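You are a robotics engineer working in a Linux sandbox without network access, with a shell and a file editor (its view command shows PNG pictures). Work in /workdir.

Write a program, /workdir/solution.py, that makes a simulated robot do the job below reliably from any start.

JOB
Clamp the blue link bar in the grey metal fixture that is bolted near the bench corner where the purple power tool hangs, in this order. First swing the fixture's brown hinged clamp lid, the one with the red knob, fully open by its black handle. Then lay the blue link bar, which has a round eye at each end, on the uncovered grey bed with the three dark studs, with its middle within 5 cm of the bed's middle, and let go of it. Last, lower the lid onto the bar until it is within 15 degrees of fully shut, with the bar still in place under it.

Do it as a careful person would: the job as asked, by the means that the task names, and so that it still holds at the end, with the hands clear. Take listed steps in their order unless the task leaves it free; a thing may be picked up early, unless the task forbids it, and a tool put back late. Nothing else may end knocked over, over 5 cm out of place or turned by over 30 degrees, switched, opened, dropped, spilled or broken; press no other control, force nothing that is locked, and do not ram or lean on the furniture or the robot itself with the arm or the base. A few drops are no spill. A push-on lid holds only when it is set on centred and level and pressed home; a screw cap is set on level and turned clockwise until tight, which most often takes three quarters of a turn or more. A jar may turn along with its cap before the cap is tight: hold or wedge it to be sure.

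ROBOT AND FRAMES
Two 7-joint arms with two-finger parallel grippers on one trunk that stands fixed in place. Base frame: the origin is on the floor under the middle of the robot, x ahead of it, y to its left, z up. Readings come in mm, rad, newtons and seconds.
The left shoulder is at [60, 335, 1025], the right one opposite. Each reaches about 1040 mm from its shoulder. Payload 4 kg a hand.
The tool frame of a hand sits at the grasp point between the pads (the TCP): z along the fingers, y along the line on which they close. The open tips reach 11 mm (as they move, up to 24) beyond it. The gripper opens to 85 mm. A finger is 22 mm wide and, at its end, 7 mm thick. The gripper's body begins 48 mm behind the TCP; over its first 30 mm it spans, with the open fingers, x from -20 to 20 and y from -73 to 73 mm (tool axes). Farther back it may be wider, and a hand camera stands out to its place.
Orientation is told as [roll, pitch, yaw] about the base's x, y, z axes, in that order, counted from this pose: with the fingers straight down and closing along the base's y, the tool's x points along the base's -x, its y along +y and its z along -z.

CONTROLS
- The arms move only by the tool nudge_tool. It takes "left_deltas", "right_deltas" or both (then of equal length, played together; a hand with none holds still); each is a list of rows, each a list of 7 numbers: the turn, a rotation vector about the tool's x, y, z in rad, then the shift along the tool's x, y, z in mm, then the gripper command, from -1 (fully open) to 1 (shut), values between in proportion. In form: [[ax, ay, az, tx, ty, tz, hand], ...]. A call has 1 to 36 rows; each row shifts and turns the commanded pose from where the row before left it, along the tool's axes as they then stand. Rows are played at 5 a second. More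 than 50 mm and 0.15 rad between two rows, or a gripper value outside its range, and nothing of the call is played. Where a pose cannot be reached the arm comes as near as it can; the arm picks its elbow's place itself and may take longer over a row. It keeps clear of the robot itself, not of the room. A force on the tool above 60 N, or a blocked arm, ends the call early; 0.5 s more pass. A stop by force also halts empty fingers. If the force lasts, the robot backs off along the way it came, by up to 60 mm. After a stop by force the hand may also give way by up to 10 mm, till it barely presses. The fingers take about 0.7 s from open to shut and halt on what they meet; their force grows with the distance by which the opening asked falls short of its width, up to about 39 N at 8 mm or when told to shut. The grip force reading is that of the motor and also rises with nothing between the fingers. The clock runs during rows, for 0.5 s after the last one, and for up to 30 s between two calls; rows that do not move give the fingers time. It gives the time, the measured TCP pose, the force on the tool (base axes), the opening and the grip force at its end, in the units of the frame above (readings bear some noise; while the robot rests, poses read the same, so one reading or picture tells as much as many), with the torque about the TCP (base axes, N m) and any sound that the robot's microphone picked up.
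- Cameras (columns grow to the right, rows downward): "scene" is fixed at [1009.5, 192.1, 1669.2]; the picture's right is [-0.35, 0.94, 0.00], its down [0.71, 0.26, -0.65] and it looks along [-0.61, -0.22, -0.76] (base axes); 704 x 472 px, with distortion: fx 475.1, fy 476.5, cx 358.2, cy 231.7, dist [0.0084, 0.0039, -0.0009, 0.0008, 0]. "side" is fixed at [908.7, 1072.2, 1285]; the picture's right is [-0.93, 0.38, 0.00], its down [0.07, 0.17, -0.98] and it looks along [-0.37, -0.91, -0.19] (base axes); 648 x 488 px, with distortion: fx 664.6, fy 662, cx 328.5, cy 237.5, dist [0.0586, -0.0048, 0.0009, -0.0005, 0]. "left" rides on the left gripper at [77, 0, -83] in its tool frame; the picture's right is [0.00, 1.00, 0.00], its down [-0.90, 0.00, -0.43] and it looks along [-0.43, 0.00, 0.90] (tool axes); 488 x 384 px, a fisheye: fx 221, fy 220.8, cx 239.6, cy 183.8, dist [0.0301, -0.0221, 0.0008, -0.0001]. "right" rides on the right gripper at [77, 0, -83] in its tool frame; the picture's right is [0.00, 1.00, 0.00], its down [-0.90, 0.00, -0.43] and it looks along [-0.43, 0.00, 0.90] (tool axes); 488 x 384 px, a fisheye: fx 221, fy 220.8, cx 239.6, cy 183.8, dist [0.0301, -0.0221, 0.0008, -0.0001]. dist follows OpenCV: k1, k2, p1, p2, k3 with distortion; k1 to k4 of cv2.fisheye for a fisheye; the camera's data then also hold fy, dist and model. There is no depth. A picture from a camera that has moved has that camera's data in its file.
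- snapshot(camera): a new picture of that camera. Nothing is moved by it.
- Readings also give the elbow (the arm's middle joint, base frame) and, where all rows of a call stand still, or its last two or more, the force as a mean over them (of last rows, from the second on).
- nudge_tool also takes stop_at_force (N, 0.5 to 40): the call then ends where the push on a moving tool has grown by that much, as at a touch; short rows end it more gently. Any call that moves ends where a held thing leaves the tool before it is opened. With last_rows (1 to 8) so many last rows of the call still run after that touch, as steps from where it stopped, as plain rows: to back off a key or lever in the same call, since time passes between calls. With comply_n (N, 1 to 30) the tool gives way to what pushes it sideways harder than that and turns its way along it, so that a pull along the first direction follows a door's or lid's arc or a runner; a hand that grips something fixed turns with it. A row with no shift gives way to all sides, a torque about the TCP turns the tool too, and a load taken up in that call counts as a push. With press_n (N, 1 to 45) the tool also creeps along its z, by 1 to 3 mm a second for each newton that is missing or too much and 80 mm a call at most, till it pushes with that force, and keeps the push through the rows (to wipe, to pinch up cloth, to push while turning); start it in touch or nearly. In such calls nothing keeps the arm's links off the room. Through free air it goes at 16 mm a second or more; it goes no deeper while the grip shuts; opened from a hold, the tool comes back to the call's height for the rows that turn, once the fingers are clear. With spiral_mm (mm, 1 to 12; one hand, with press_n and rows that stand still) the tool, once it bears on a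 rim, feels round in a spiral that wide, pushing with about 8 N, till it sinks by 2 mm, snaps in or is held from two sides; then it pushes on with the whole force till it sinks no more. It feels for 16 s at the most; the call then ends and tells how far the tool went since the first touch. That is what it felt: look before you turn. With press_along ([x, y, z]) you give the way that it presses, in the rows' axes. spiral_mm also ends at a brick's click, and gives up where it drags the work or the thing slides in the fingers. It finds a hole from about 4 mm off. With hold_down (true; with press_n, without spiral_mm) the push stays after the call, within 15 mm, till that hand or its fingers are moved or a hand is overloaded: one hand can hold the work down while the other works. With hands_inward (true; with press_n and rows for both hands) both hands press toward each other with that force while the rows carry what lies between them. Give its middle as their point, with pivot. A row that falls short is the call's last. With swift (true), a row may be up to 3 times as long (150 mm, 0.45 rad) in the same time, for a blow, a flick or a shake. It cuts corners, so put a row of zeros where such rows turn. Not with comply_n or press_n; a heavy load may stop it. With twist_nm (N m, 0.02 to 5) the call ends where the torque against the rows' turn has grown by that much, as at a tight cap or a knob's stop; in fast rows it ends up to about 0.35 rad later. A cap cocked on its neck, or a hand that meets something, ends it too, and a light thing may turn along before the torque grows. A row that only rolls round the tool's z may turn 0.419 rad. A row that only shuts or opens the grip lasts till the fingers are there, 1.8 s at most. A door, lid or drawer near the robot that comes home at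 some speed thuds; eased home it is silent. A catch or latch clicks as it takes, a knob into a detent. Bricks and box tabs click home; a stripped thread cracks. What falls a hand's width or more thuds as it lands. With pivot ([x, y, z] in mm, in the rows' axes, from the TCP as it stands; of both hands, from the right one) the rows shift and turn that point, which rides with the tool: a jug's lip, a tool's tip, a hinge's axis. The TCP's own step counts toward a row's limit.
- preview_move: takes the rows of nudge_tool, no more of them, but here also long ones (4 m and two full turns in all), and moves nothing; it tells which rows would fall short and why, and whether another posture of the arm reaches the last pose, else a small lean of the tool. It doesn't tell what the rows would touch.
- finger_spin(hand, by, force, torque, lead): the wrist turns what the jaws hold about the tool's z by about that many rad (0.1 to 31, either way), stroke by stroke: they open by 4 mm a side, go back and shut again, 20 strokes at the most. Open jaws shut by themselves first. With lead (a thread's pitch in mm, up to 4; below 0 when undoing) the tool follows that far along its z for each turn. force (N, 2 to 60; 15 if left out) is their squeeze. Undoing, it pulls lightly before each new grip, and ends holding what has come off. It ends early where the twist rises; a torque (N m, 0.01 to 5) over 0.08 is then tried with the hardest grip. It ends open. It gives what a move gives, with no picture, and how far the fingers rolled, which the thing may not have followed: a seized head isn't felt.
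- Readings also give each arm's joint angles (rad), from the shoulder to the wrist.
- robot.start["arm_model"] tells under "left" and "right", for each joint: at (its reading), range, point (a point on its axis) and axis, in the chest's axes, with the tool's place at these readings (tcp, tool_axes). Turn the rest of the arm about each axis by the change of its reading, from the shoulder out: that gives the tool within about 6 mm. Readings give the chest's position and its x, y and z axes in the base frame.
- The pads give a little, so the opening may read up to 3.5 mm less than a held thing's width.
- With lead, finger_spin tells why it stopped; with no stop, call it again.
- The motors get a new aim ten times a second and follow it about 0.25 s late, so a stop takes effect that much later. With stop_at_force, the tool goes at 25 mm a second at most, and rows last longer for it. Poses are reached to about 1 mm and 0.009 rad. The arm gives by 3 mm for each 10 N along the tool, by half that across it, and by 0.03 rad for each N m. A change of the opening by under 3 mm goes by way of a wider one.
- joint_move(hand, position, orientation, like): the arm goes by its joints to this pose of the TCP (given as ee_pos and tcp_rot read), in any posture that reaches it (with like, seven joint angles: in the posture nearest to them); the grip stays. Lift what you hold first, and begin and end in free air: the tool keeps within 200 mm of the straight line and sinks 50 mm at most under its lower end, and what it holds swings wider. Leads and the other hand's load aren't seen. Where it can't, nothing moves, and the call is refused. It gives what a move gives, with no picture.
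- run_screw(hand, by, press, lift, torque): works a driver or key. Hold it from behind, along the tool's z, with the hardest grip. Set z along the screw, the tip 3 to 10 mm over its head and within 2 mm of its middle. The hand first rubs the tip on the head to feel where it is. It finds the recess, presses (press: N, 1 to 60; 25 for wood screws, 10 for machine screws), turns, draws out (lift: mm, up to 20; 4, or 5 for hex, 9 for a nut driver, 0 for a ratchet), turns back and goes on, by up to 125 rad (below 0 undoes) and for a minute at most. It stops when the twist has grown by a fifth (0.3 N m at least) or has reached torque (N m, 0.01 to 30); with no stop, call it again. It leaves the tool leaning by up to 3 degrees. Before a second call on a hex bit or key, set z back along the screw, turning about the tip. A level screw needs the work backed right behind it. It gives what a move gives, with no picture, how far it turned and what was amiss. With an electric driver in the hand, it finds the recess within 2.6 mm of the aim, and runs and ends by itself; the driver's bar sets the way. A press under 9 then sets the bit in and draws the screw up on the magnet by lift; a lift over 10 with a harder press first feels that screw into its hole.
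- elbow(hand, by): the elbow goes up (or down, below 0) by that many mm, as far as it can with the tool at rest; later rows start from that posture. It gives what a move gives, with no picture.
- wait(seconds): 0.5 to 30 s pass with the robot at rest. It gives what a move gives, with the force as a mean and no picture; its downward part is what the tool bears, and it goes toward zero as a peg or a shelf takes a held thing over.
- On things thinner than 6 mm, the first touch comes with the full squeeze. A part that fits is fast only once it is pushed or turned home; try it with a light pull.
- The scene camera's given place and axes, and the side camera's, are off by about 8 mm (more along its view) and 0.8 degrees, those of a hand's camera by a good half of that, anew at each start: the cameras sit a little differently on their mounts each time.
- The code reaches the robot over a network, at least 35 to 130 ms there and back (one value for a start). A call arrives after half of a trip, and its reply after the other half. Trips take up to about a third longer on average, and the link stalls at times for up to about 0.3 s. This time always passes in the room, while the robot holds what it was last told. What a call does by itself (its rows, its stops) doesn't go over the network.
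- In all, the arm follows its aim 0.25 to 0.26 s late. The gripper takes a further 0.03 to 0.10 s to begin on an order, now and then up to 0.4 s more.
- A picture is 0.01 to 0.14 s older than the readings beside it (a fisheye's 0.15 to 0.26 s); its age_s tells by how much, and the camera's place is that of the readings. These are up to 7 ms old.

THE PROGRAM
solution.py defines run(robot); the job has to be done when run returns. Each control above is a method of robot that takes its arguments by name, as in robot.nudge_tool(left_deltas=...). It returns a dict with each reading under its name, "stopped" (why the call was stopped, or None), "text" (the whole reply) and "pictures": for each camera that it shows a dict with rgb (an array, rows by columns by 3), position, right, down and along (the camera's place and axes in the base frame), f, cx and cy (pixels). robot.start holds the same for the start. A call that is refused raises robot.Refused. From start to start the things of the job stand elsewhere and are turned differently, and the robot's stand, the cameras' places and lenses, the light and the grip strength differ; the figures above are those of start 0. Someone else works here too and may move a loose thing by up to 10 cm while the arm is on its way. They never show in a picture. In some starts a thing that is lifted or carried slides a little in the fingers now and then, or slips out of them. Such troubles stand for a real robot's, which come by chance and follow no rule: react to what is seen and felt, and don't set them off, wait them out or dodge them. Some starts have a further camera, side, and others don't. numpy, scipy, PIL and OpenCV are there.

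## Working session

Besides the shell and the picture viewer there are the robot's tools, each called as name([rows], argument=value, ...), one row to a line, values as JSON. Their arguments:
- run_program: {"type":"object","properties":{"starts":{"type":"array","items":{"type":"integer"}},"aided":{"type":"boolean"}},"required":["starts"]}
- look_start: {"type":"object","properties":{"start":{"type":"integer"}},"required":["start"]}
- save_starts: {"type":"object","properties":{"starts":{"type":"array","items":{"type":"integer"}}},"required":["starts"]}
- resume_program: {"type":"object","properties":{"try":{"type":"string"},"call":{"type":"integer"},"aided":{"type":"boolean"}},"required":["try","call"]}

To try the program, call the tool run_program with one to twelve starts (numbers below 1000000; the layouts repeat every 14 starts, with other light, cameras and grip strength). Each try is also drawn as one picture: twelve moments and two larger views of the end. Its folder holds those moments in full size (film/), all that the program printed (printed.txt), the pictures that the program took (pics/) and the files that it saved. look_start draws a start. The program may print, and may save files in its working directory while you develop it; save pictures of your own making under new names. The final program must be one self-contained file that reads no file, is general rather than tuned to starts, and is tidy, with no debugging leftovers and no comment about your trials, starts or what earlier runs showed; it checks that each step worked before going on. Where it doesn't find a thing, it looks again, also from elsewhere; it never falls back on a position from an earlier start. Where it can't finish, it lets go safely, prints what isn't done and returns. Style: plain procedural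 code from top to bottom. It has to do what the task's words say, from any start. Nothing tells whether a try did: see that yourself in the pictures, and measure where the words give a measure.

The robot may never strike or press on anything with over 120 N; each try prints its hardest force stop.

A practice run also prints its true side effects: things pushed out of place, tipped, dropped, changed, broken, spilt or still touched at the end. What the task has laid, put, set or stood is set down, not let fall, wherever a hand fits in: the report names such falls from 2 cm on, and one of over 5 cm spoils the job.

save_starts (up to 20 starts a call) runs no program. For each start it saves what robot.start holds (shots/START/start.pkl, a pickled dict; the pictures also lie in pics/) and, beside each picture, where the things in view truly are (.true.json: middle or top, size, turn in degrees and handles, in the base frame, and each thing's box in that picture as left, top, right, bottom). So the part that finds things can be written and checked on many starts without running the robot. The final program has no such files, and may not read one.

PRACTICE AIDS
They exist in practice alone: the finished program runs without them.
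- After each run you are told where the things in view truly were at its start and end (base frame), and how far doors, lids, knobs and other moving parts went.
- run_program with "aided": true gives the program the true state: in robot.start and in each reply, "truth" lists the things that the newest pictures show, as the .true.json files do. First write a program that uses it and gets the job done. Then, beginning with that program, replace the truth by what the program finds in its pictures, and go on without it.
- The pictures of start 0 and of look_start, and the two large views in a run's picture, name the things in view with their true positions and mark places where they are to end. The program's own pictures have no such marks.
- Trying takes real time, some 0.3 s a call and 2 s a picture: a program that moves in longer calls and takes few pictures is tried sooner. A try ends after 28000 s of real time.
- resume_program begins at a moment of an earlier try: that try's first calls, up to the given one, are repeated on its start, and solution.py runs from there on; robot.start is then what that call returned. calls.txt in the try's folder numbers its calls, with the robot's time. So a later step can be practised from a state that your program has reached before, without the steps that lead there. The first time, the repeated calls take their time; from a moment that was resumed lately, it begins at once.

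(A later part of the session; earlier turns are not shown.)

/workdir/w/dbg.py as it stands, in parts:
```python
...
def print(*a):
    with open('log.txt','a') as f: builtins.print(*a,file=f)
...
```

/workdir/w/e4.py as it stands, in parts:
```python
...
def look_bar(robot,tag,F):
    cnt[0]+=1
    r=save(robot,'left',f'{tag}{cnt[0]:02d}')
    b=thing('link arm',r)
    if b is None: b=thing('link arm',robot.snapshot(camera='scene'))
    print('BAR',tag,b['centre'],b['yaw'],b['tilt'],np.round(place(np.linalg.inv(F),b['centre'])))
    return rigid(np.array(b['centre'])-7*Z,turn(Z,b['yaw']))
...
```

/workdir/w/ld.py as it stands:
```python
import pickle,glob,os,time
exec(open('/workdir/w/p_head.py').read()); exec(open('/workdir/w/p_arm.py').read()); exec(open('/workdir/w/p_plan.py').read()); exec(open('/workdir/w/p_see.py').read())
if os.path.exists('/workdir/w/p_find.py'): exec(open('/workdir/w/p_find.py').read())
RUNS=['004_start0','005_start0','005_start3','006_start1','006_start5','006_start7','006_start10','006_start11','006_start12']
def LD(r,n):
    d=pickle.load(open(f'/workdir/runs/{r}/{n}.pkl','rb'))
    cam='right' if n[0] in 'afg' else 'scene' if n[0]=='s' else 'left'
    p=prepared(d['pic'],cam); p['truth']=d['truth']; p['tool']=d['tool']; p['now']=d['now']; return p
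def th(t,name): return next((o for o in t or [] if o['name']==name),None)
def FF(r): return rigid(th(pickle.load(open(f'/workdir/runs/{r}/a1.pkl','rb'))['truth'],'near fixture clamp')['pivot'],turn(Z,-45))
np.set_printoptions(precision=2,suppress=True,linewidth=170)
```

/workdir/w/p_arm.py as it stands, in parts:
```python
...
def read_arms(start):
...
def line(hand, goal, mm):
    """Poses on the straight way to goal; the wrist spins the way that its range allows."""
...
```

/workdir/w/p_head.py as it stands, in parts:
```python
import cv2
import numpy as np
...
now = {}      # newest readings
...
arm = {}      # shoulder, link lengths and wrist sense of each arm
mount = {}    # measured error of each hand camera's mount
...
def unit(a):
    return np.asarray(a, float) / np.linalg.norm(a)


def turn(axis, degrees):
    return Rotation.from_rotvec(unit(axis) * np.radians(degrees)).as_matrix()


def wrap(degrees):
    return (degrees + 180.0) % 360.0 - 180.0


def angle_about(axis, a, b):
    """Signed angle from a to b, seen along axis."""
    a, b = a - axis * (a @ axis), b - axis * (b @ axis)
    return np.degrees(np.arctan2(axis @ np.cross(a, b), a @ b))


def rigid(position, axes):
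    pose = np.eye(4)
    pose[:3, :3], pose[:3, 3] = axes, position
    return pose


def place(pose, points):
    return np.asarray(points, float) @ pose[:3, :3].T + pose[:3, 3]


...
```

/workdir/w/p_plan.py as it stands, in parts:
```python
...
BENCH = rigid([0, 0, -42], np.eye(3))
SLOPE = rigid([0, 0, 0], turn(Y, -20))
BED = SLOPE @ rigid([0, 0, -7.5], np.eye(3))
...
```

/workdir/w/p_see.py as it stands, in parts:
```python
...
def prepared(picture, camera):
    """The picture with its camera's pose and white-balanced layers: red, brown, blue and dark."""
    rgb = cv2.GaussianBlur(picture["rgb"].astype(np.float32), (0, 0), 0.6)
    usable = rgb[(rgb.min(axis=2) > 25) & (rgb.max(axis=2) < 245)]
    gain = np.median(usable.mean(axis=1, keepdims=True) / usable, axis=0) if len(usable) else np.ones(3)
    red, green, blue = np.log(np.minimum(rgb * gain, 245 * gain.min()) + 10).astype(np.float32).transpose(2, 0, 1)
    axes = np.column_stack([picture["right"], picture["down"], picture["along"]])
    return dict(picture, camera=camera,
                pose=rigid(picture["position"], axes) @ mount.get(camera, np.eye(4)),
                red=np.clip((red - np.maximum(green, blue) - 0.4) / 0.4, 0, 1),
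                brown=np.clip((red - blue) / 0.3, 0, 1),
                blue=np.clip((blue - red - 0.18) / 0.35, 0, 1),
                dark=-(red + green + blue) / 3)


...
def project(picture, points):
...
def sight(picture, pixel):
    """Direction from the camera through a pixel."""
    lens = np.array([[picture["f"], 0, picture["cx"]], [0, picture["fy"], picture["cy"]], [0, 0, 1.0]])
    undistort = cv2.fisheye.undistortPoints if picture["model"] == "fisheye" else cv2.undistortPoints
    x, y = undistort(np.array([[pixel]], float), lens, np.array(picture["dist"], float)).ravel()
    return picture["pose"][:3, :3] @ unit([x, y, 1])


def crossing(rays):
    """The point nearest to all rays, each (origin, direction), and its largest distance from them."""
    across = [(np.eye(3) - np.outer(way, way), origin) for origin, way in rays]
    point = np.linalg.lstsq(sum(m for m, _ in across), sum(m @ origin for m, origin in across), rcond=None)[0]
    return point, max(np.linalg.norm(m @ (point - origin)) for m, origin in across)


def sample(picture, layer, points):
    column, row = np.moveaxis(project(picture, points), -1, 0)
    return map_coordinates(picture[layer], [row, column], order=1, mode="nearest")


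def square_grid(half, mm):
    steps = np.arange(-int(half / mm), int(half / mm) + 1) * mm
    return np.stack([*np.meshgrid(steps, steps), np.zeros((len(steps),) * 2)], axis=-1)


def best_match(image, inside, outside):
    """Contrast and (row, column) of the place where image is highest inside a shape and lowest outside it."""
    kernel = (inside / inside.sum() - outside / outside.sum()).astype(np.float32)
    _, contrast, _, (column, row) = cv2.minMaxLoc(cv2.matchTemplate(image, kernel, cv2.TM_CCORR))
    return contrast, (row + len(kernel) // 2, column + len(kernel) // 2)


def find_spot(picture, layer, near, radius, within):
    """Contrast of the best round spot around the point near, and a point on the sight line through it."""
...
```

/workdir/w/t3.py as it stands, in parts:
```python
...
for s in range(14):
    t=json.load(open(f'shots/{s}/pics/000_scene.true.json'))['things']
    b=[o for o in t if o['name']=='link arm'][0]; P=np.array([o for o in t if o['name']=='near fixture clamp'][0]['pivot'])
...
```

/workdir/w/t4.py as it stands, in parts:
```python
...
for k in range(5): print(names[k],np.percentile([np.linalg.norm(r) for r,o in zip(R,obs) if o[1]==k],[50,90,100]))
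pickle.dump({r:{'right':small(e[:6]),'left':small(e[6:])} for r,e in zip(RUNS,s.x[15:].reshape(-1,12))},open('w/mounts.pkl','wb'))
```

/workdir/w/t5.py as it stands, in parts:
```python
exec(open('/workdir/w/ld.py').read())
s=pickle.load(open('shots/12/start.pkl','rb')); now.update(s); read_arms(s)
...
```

```bash
cd /workdir; cat > w/t6.py <<'E'
exec(open('/workdir/w/ld.py').read())
MO=pickle.load(open('w/mounts.pkl','rb'))
ims=[];edge=[]
for r in RUNS[1:]:
    mount.update(MO[r]); F=FF(r)
    row=[]
    for n in ('c01','c02','c04'):
        p=LD(r,n); b=th(p['truth'],'link arm')
        Q=rigid(np.array(b['centre'])+7*Z,turn(Z,b['yaw']))
        g=place(Q,square_grid(70,0.4)[100:-100])
        px=project(p,g).astype(np.float32)
        im=cv2.remap(p['rgb'],px[...,0],px[...,1],cv2.INTER_CUBIC)[:,:,::-1].copy()
        if n=='c04': im=np.repeat((sample(p,'blue',g)*255).astype(np.uint8)[...,None],3,2)
        f=lambda x,y:(int(round((x+70)/0.4)),int(round((y+30)/0.4)))
        cv2.circle(im,f(-48.5,0),int(11/0.4),(0,255,0),1); cv2.circle(im,f(43.5,0),40,(0,255,0),1)
        for s in (-1,1): cv2.line(im,f(-41,8*s),f(32,11*s),(0,255,0),1)
        row.append(im)
    p=LD(r,'c01'); g=place(F@BENCH,square_grid(150,2)+[0,300,0]); px=project(p,g).astype(np.float32)
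    im=cv2.remap(p['rgb'],px[...,0],px[...,1],cv2.INTER_CUBIC)[:,:,::-1].copy()
    for u in (-100,-50,0): cv2.line(im,((u+150)//2,0),((u+150)//2,20),(0,0,255),1)
    row.append(im)
    ims.append(np.hstack(row))
cv2.imwrite('w/o.png',np.vstack(ims))
E
python3 w/t6.py
```

```text
(no output)
```

View /workdir/w/o.png

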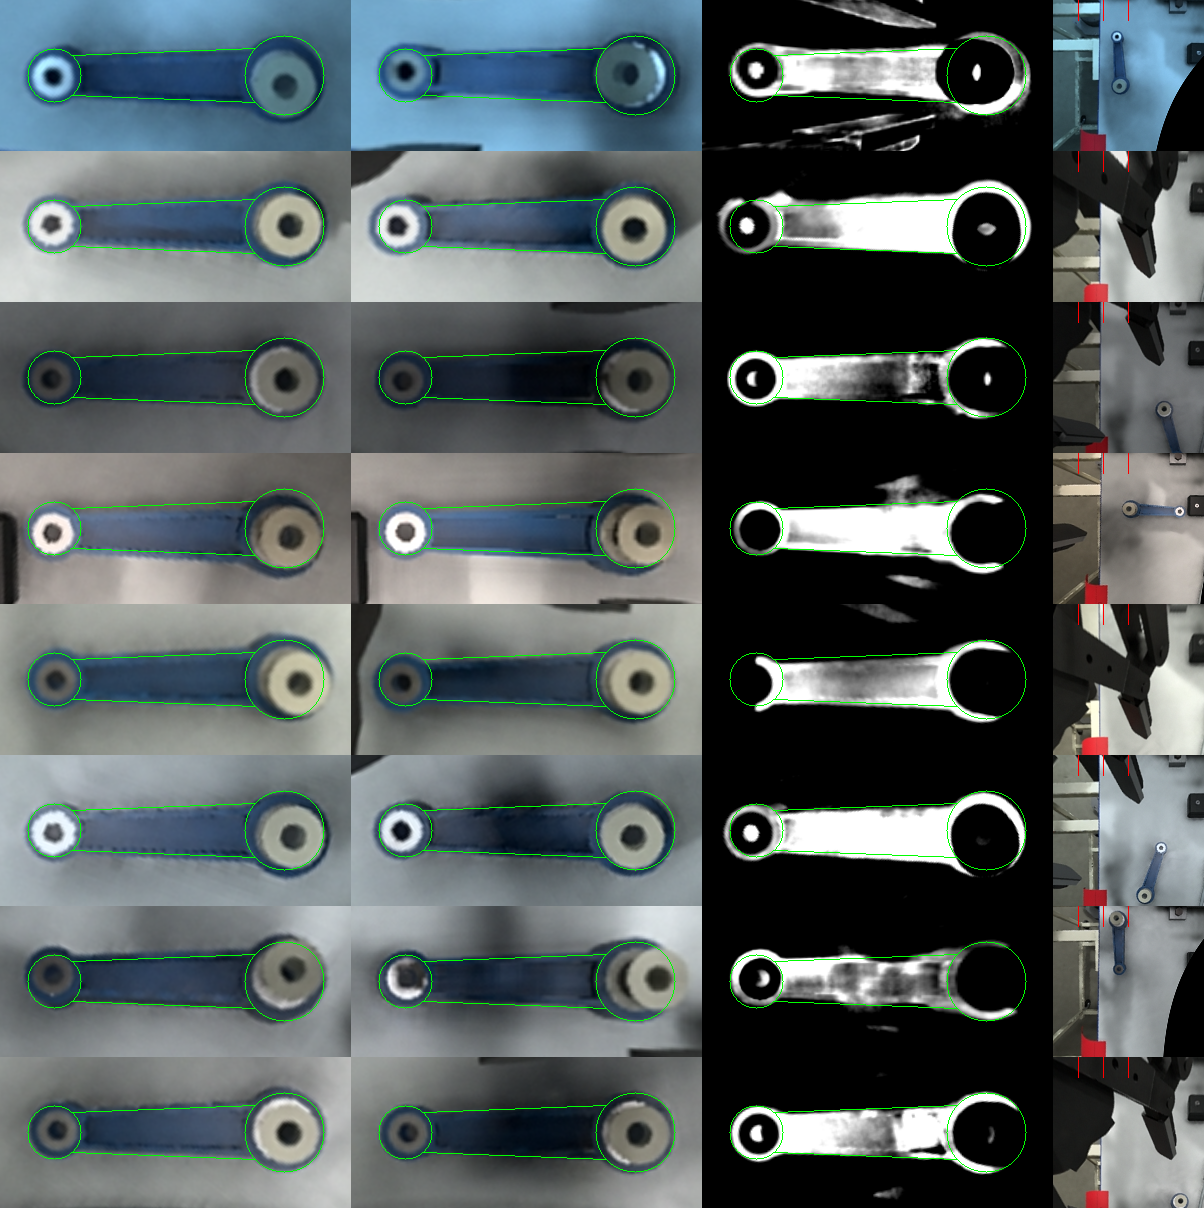

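```bash
cd /workdir; cat > w/p_find.py <<'E'

# ---------------------------------------------------------------- finding things

KNOB = np.array([80.5, 98.5, 76.0])
HANDLE = np.array([53.0, 4.4, 118.0])
LID_MARKS = [(KNOB, "red", 11.0), (HANDLE, "dark", 14.5)]
STUDS = [(place(BED, stud), "dark", 12.5) for stud in ((92.2, 68.1, 5.0), (149.6, 28.0, 3.6), (158.1, 118.8, 2.2))]
LID_PLATE = place(SLOPE, [(e, v, 15) for e in range(55, 126, 10) for v in range(30, 81, 10)]
                  + [(e, v, 15) for e in range(120, 171, 10) for v in (32, 77, 120)])


def nudged(numbers):
    """A small move: three shifts in mm, then a rotation vector in degrees."""
    return rigid(numbers[:3], Rotation.from_rotvec(numbers[3:], degrees=True).as_matrix())


def knob_candidates(pictures):
    """Places where two cameras see a red spot of the knob's size, the likeliest first."""
    blobs = []
    for picture in pictures:
        _, _, stats, centres = cv2.connectedComponentsWithStats((picture["red"] > 0.5).astype(np.uint8))
        blobs += [(picture["pose"][:3, 3], sight(picture, centre), np.sqrt(area * 4 / np.pi) / picture["f"])
                  for area, centre in zip(stats[1:, cv2.CC_STAT_AREA], centres[1:]) if area >= 20]
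    found = []
    for pair in combinations(blobs, 2):
        point, gap = crossing([blob[:2] for blob in pair])
        if (gap < 20 and pair[0][1] @ pair[1][1] < 0.98 and np.linalg.norm(point - arm["right"]["shoulder"]) < 950
                and all(13 < size * (way @ (point - origin)) < 32 for origin, way, size in pair)):
            around = point + square_grid(50, 10) - 25 * Z
            found.append((sum(find_spot(p, "red", point, 11, 25)[0] * sample(p, "brown", around).mean()
                              for p in pictures), point))
    places = []
    for _, point in sorted(found, key=lambda item: -item[0]):
        if all(np.linalg.norm(point - other) > 60 for other in places):
            places.append(point)
    return places


def fixture_around(picture, knob):
    """Rough pose of the fixture from a picture taken above its knob, or None if there is no lid and handle."""
    contrast, knob = find_spot(picture, "red", knob, 11, 45)
    found = []
    for yaw in range(0, 360, 5):
        fixture = rigid(knob - turn(Z, yaw) @ KNOB, turn(Z, yaw))
        handle = find_spot(picture, "dark", place(fixture, HANDLE), 14.5, 8)[0]
        found.append((handle * sample(picture, "brown", place(fixture, LID_PLATE)).mean(), fixture))
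    score, fixture = max(found, key=lambda item: item[0])
    print('AROUND', round(contrast, 2), round(score, 2), [round(f[0], 1) for f in found[::3]])
    return fixture if contrast > 0.3 and score > 0.15 else None


def survey(pictures, fixture, marks):
    """Fit the fixture's pose and the mount of a hand camera to round marks; None if they are not there."""
    error = np.zeros(6)
    for within in (20, 6):
        seen = []
        for picture in pictures:
            picture = dict(picture, pose=picture["pose"] @ nudged(error))
            for point, layer, radius in marks:
                contrast, spot = find_spot(picture, layer, place(fixture, point), radius, within)
                if contrast > 0.2:
                    seen.append((picture["pose"] @ np.linalg.inv(nudged(error)), point,
                                 unit(place(np.linalg.inv(picture["pose"]), spot))))
        if len(seen) < 0.7 * len(pictures) * len(marks):
            return None
        result = least_squares(sight_errors, np.append(np.zeros(4), error), loss="cauchy", f_scale=1.5,
                               args=(fixture, seen))
        fixture, error = fixture @ rigid(result.x[:3], turn(Z, result.x[3])), result.x[4:]
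    misses = np.linalg.norm(result.fun[:-6].reshape(-1, 3), axis=1)
    print('SURVEY', misses.round(1), error.round(1))
    if np.sum(misses < 4) < 0.7 * len(pictures) * len(marks):
        return None
    camera = pictures[0]["camera"]
    mount[camera] = mount.get(camera, np.eye(4)) @ nudged(error)
    return fixture


def sight_errors(numbers, fixture, seen):
    fixture, error = fixture @ rigid(numbers[:3], turn(Z, numbers[3])), nudged(numbers[4:])
    misses = [np.cross(place(np.linalg.inv(pose @ error) @ fixture, point), way) for pose, point, way in seen]
    return np.append(misses, numbers[4:] / [3, 3, 6, 0.5, 0.5, 0.5])


def bar_distance(points):
    """Signed distance from the bar's outline. Its frame is on its underside, x toward the big eye."""
    x, y = points[..., 0], points[..., 1]
    shaft = np.maximum(np.abs(y) - 9.7 - 0.04 * x, np.abs(x) - 44)
    return np.minimum(shaft, np.minimum(np.hypot(x + 48.5, y) - 11, np.hypot(x - 43.5, y) - 16))


def match_bar(picture, plane, half):
    """Contrast and pose of the best blue shape like the bar that lies on a plane, within half of its origin."""
    grid = square_grid(half + 70, 2.0)
    image = sample(picture, "blue", place(plane, grid + 8 * Z))
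    found = []
    for yaw in range(0, 360, 6):
        local = square_grid(70, 2.0) @ turn(Z, yaw)
        distance = bar_distance(local)
        solid = (distance < 0) & (np.hypot(local[..., 0] - 43.5, local[..., 1]) > 12)
        contrast, cell = best_match(image, solid, (distance > 2) & (distance < 10))
        found.append((contrast, plane @ rigid(grid[cell], turn(Z, yaw))))
    return max(found, key=lambda item: item[0])


def fit_bar(pictures, guess, give):
    """Contrast and pose of the bar's outline near a guess; give is how freely each of its six numbers may change."""
    grid = square_grid(66, 1.5)
    points = grid[np.abs(bar_distance(grid)) < 4.5]
    distance = bar_distance(points)
    weight = -distance * np.exp(-distance ** 2 / 6)
    weight = np.where(weight > 0, weight / weight[weight > 0].sum(), -weight / weight[weight < 0].sum())
    rims = []
    for picture in pictures:
        toward = place(np.linalg.inv(guess), picture["pose"][:3, 3]) - points
        rims.append(points + np.outer(bar_distance(points + 0.001 * toward) < distance, 14 * Z))

    def cost(numbers):
        pose = guess @ nudged(numbers * give)
        contrast = np.mean([weight @ sample(p, "blue", place(pose, rim)) for p, rim in zip(pictures, rims)])
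        return 0.005 * numbers @ numbers - contrast

    result = minimize(cost, np.zeros(6), method="Nelder-Mead",
                      options={"initial_simplex": 0.6 * np.eye(7, 6, -1), "xatol": 0.03, "fatol": 1e-3})
    return -result.fun, guess @ nudged(result.x * give)


def bar_on(picture, plane, half):
    """Contrast and pose of the bar lying flat on a plane."""
    contrast, rough = match_bar(picture, plane, half)
    if contrast < 0.2:
        return 0.0, rough
    return max((fit_bar([picture], rough @ ends, np.array([5, 5, 1, 0, 0, 5]))
                for ends in (np.eye(4), rigid([0, 0, 0], turn(Z, 180)))), key=lambda item: item[0])
E
sed -i 's/^import cv2$/from itertools import combinations\n\nimport cv2/' w/p_head.py
cat > w/t7.py <<'E'
exec(open('/workdir/w/ld.py').read())
import json
for s in range(20):
    st=pickle.load(open(f'shots/{s}/start.pkl','rb')); now.update(st); read_arms(st)
    tr=[]
    for f in glob.glob(f'shots/{s}/**/*.true.json',recursive=True):
        j=json.load(open(f)); tr+= j if isinstance(j,list) else j.get('things',j)
    F=rigid(th(tr,'near fixture clamp')['pivot'],turn(Z,-45))
    t=time.time()
    P={k:prepared(p,k) for k,p in st['pictures'].items()}
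    c=knob_candidates(list(P.values()))
    t1=time.time()
    b=th(tr,'link arm')
    con,Q=match_bar(P['scene'],F@BENCH@rigid([150,380,0],np.eye(3)),300)
    print(s,len(P),[(x-place(F,KNOB)).round().tolist() for x in c],round(t1-t,1),'bar',round(con,2),(Q[:3,3]+7*Z-b['centre']).round(),round(wrap(angle_about(Z,X,Q[:3,0])-b['yaw'])),round(time.time()-t1,1))
E
ls shots/0 shots/0/*/ 2>/dev/null | head -20; python3 w/t7.py
```

```text
shots/0:
pics
start.pkl

shots/0/pics/:
000_left.json
000_left.png
000_left.true.json
000_right.json
000_right.png
000_right.true.json
000_scene.json
000_scene.png
000_scene.true.json
000_side.json
000_side.png
000_side.true.json
0 4 [[-2.0, 2.0, -1.0]] 0.4 bar 0.58 [13.  8.  0.] -1 0.3
1 4 [[9.0, -5.0, -13.0]] 0.4 bar 0.7 [-1. -2.  0.] -2 0.3
2 4 [[-4.0, -11.0, 5.0]] 0.4 bar 0.56 [ -6. -13.   0.] 2 0.3
3 4 [[-4.0, -7.0, -8.0]] 0.4 bar 0.51 [-1. -8.  0.] -3 0.3
4 4 [[2.0, -9.0, 1.0]] 0.5 bar 0.41 [ -9. -25.   0.] -2 0.4
5 4 [[9.0, 5.0, -15.0]] 0.4 bar 0.66 [22.  8.  0.] 4 0.4
6 4 [[8.0, 6.0, -1.0]] 0.4 bar 0.57 [5. 3. 0.] 2 0.4
7 4 [[-5.0, 2.0, -7.0]] 0.5 bar 0.75 [-9. 15.  0.] -1 0.4
8 4 [[4.0, 0.0, -1.0], [118.0, 337.0, -128.0]] 0.7 bar 0.59 [8. 6. 0.] 1 0.4
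9 4 [[4.0, -4.0, -2.0]] 0.5 bar 0.38 [-2.  4.  0.] 2 0.4
10 4 [[8.0, -6.0, -14.0], [-41.0, -523.0, -217.0]] 0.5 bar 0.76 [19. -8.  0.] 0 0.4
11 4 [[11.0, -4.0, -9.0]] 0.5 bar 0.74 [17. -9.  0.] 2 0.4
12 4 [[29.0, 26.0, 16.0]] 0.4 bar 0.72 [ 3. 31.  0.] 3 0.4
13 4 [[5.0, 2.0, -4.0]] 0.5 bar 0.72 [8. 1. 0.] 2 0.4
14 4 [[-1.0, -1.0, -4.0]] 0.5 bar 0.69 [-9.  6.  0.] 173 0.4
15 4 [[2.0, -8.0, -14.0], [-227.0, 212.0, 171.0]] 0.7 bar 0.29 [-6. -8.  0.] -2 0.4
16 4 [[-1.0, -5.0, -12.0]] 0.6 bar 0.23 [0. 1. 0.] 2 0.4
17 4 [[-1.0, -15.0, -5.0], [-248.0, -165.0, -230.0]] 0.5 bar 0.7 [-4.  6.  0.] -3 0.4
18 4 [[2.0, -6.0, -10.0]] 0.5 bar 0.69 [ 6. -8.  0.] -2 0.4
19 4 [[-4.0, -1.0, -2.0]] 0.3 bar 0.77 [-4. -2.  0.] -2 0.4
```

```bash
cd /workdir; cat > w/t8.py <<'E'
exec(open('/workdir/w/ld.py').read())
import json
ims=[]
for s in (4,9,15,16,12):
    st=pickle.load(open(f'shots/{s}/start.pkl','rb'))
    j=json.load(open(f'shots/{s}/pics/000_scene.true.json')); tr=j if isinstance(j,list) else j['things']
    p=prepared(st['pictures']['scene'],'scene'); x,y=project(p,th(tr,'link arm')['centre']).astype(int)
    a=p['rgb'][y-50:y+50,x-50:x+50,::-1]; b=np.repeat((p['blue'][y-50:y+50,x-50:x+50,None]*255).astype(np.uint8),3,2)
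    print(s,p['rgb'][y,x],p['rgb'][y-30,x-30])
    ims.append(cv2.resize(np.vstack([a,b]),None,fx=2.6,fy=2.6,interpolation=cv2.INTER_CUBIC))
cv2.imwrite('w/o.png',np.hstack(ims))
E
python3 w/t8.py
```

```text
4 [153 153 151] [149 150 146]
9 [61 73 91] [148 153 151]
15 [ 74  83 101] [152 152 153]
16 [ 83  92 108] [159 162 162]
12 [93 94 91] [134 135 133]
```

View /workdir/w/o.png

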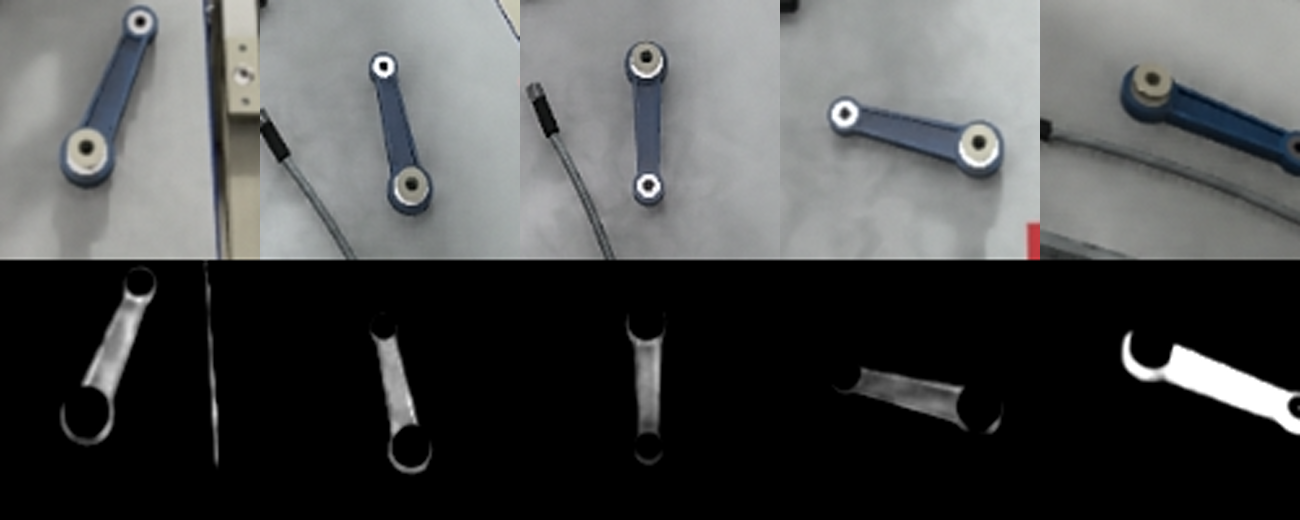

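```bash
cd /workdir; sed -i 's/(blue - red - 0.18) \/ 0.35/(blue - red - 0.08) \/ 0.3/; s/245 \* gain.min()) + 10)/245 * gain.min()) + 6)/' w/p_see.py
cat > w/t9.py <<'E'
exec(open('/workdir/w/ld.py').read())
MO=pickle.load(open('w/mounts.pkl','rb'))
for r in RUNS[1:]:
    mount.update(MO[r]); F=FF(r); out=[]
    for f in sorted(glob.glob(f'runs/{r}/[ce]*.pkl'),key=lambda x:x[-6:]):
        n=f[-7:-4]; p=LD(r,n); b=th(p['truth'],'link arm')
        if b is None: continue
        plane=F@(BENCH if n[0]=='c' else BED)
        c=place(np.linalg.inv(plane),b['centre'])
        t=time.time()
        m=match_bar(p,plane@rigid([c[0]+20,c[1]-30,0],np.eye(3)),120)[0]
        con,Q=bar_on(p,plane@rigid([c[0]+20,c[1]-30,0],np.eye(3)),120)
        e=Q[:3,:3].T@(place(Q,7*Z)-b['centre'])
        out.append(f"{n} {m:.2f}/{con:.2f} {e[0]:.0f},{e[1]:.0f},{wrap(angle_about(Z,X,Q[:3,0])-b['yaw']):.0f}")
    print(r,round(time.time()-t,2),' | '.join(out))
E
python3 w/t9.py; python3 w/t7.py | awk '{print $1,$(NF-6),$(NF-5),$(NF-4),$(NF-3),$(NF-2),$(NF-1)}' | tr '\n' ';'
```

```text
005_start0 0.48 c01 0.76/0.80 -0,2,1 | c02 0.74/0.81 -0,-1,1 | c03 0.70/0.56 31,1,-179 | c04 0.65/0.54 32,1,-179 | e11 0.67/0.67 -1,-1,1 | e12 0.76/0.78 -1,0,1 | e13 0.81/0.75 -1,2,1
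005_start3 0.53 c01 0.72/0.67 1,-1,0 | c02 0.70/0.64 -1,-1,-0 | c03 0.73/0.75 -1,-0,0 | c04 0.72/0.66 3,-0,-1 | e11 0.76/0.77 0,-0,1 | e12 0.75/0.74 -0,1,1 | e13 0.80/0.74 -0,2,0
006_start1 0.5 c01 0.69/0.69 -1,0,-0 | c02 0.77/0.74 -1,1,-0 | c03 0.75/0.75 -1,1,-0 | c04 0.69/0.73 -1,0,-0 | c08 0.73/0.71 0,-0,-0 | c09 0.68/0.61 0,0,-0 | c10 0.79/0.72 -1,0,-1 | c11 0.80/0.74 -0,-0,-0 | c12 0.80/0.76 -0,-0,0 | e19 0.82/0.74 -0,-0,-0 | e20 0.81/0.73 -0,1,-0 | e21 0.80/0.79 -0,1,0
006_start5 0.35 c01 0.71/0.72 -1,2,1 | c02 0.73/0.73 -0,2,1 | c03 0.73/0.70 0,1,1 | c04 0.66/0.65 1,1,1 | e11 0.80/0.74 1,1,1 | e12 0.80/0.71 -0,1,1 | e13 0.83/0.80 1,2,1
006_start7 0.6 c01 0.82/0.73 1,0,-1 | c02 0.83/0.76 -2,1,-1 | c03 0.80/0.70 -2,1,-1 | c04 0.78/0.69 -1,1,-1 | c08 0.71/0.74 -2,1,0 | c09 0.70/0.71 -0,-1,0 | c10 0.76/0.81 -1,1,0 | c11 0.74/0.58 29,-1,-180 | c12 0.73/0.59 29,-1,-179 | e19 0.75/0.78 -0,1,-0 | e20 0.78/0.78 -0,1,-1 | e21 0.81/0.74 -2,2,-1
006_start10 0.46 c01 0.67/0.60 2,1,1 | c02 0.76/0.75 -1,1,1 | c03 0.78/0.77 -1,2,1 | c04 0.78/0.77 -1,2,1 | e11 0.76/0.78 -1,1,1 | e12 0.79/0.79 -0,1,1 | e13 0.75/0.72 0,2,-0
006_start11 0.46 c01 0.80/0.72 -1,-2,0 | c02 0.75/0.73 1,-1,0 | c03 0.72/0.68 1,-1,1 | c04 0.68/0.65 1,-1,1 | e11 0.80/0.71 1,1,0 | e12 0.81/0.72 -0,2,0 | e13 0.81/0.75 -1,2,-0
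006_start12 0.33 c01 0.71/0.71 1,-1,-0 | c02 0.74/0.73 0,0,-0 | c03 0.74/0.77 1,1,-0 | c04 0.74/0.77 0,0,-0 | c08 0.66/0.72 -0,0,0 | c09 0.66/0.61 1,0,0 | c10 0.72/0.70 0,1,0 | c11 0.76/0.74 0,1,1 | c12 0.76/0.74 0,1,1 | c16 0.72/0.71 -0,-1,0 | c17 0.69/0.63 1,0,0 | c18 0.77/0.70 1,1,-0 | c19 0.63/0.46 -2,-1,0 | c20 0.70/0.60 0,0,0
0 bar 0.69 [13. 8. 0.] -1;1 0.61 [ 1. -4. 0.] -170;2 0.66 [ -6. -13. 0.] 2;3 bar 0.55 [-1. -8. 0.] -3;4 0.68 [ -9. -25. 0.] -2;5 bar 0.65 [24. 9. 0.] 172;6 bar 0.71 [2. 3. 0.] 2;7 bar 0.77 [-9. 15. 0.] -1;8 bar 0.7 [8. 6. 0.] 1;9 bar 0.65 [-3. 2. 0.] 2;10 bar 0.64 [19. -8. 0.] 0;11 bar 0.52 [17. -9. 0.] 2;12 0.65 [ 7. 29. 0.] -171;13 bar 0.65 [9. 2. 0.] 2;14 bar 0.57 [-7. 5. 0.] 173;15 bar 0.59 [-6. -8. 0.] -2;16 bar 0.52 [0. 1. 0.] 2;17 bar 0.62 [-2. 2. 0.] 171;18 0.6 [ 6. -8. 0.] -2;19 bar 0.73 [-4. -2. 0.] -2;
```

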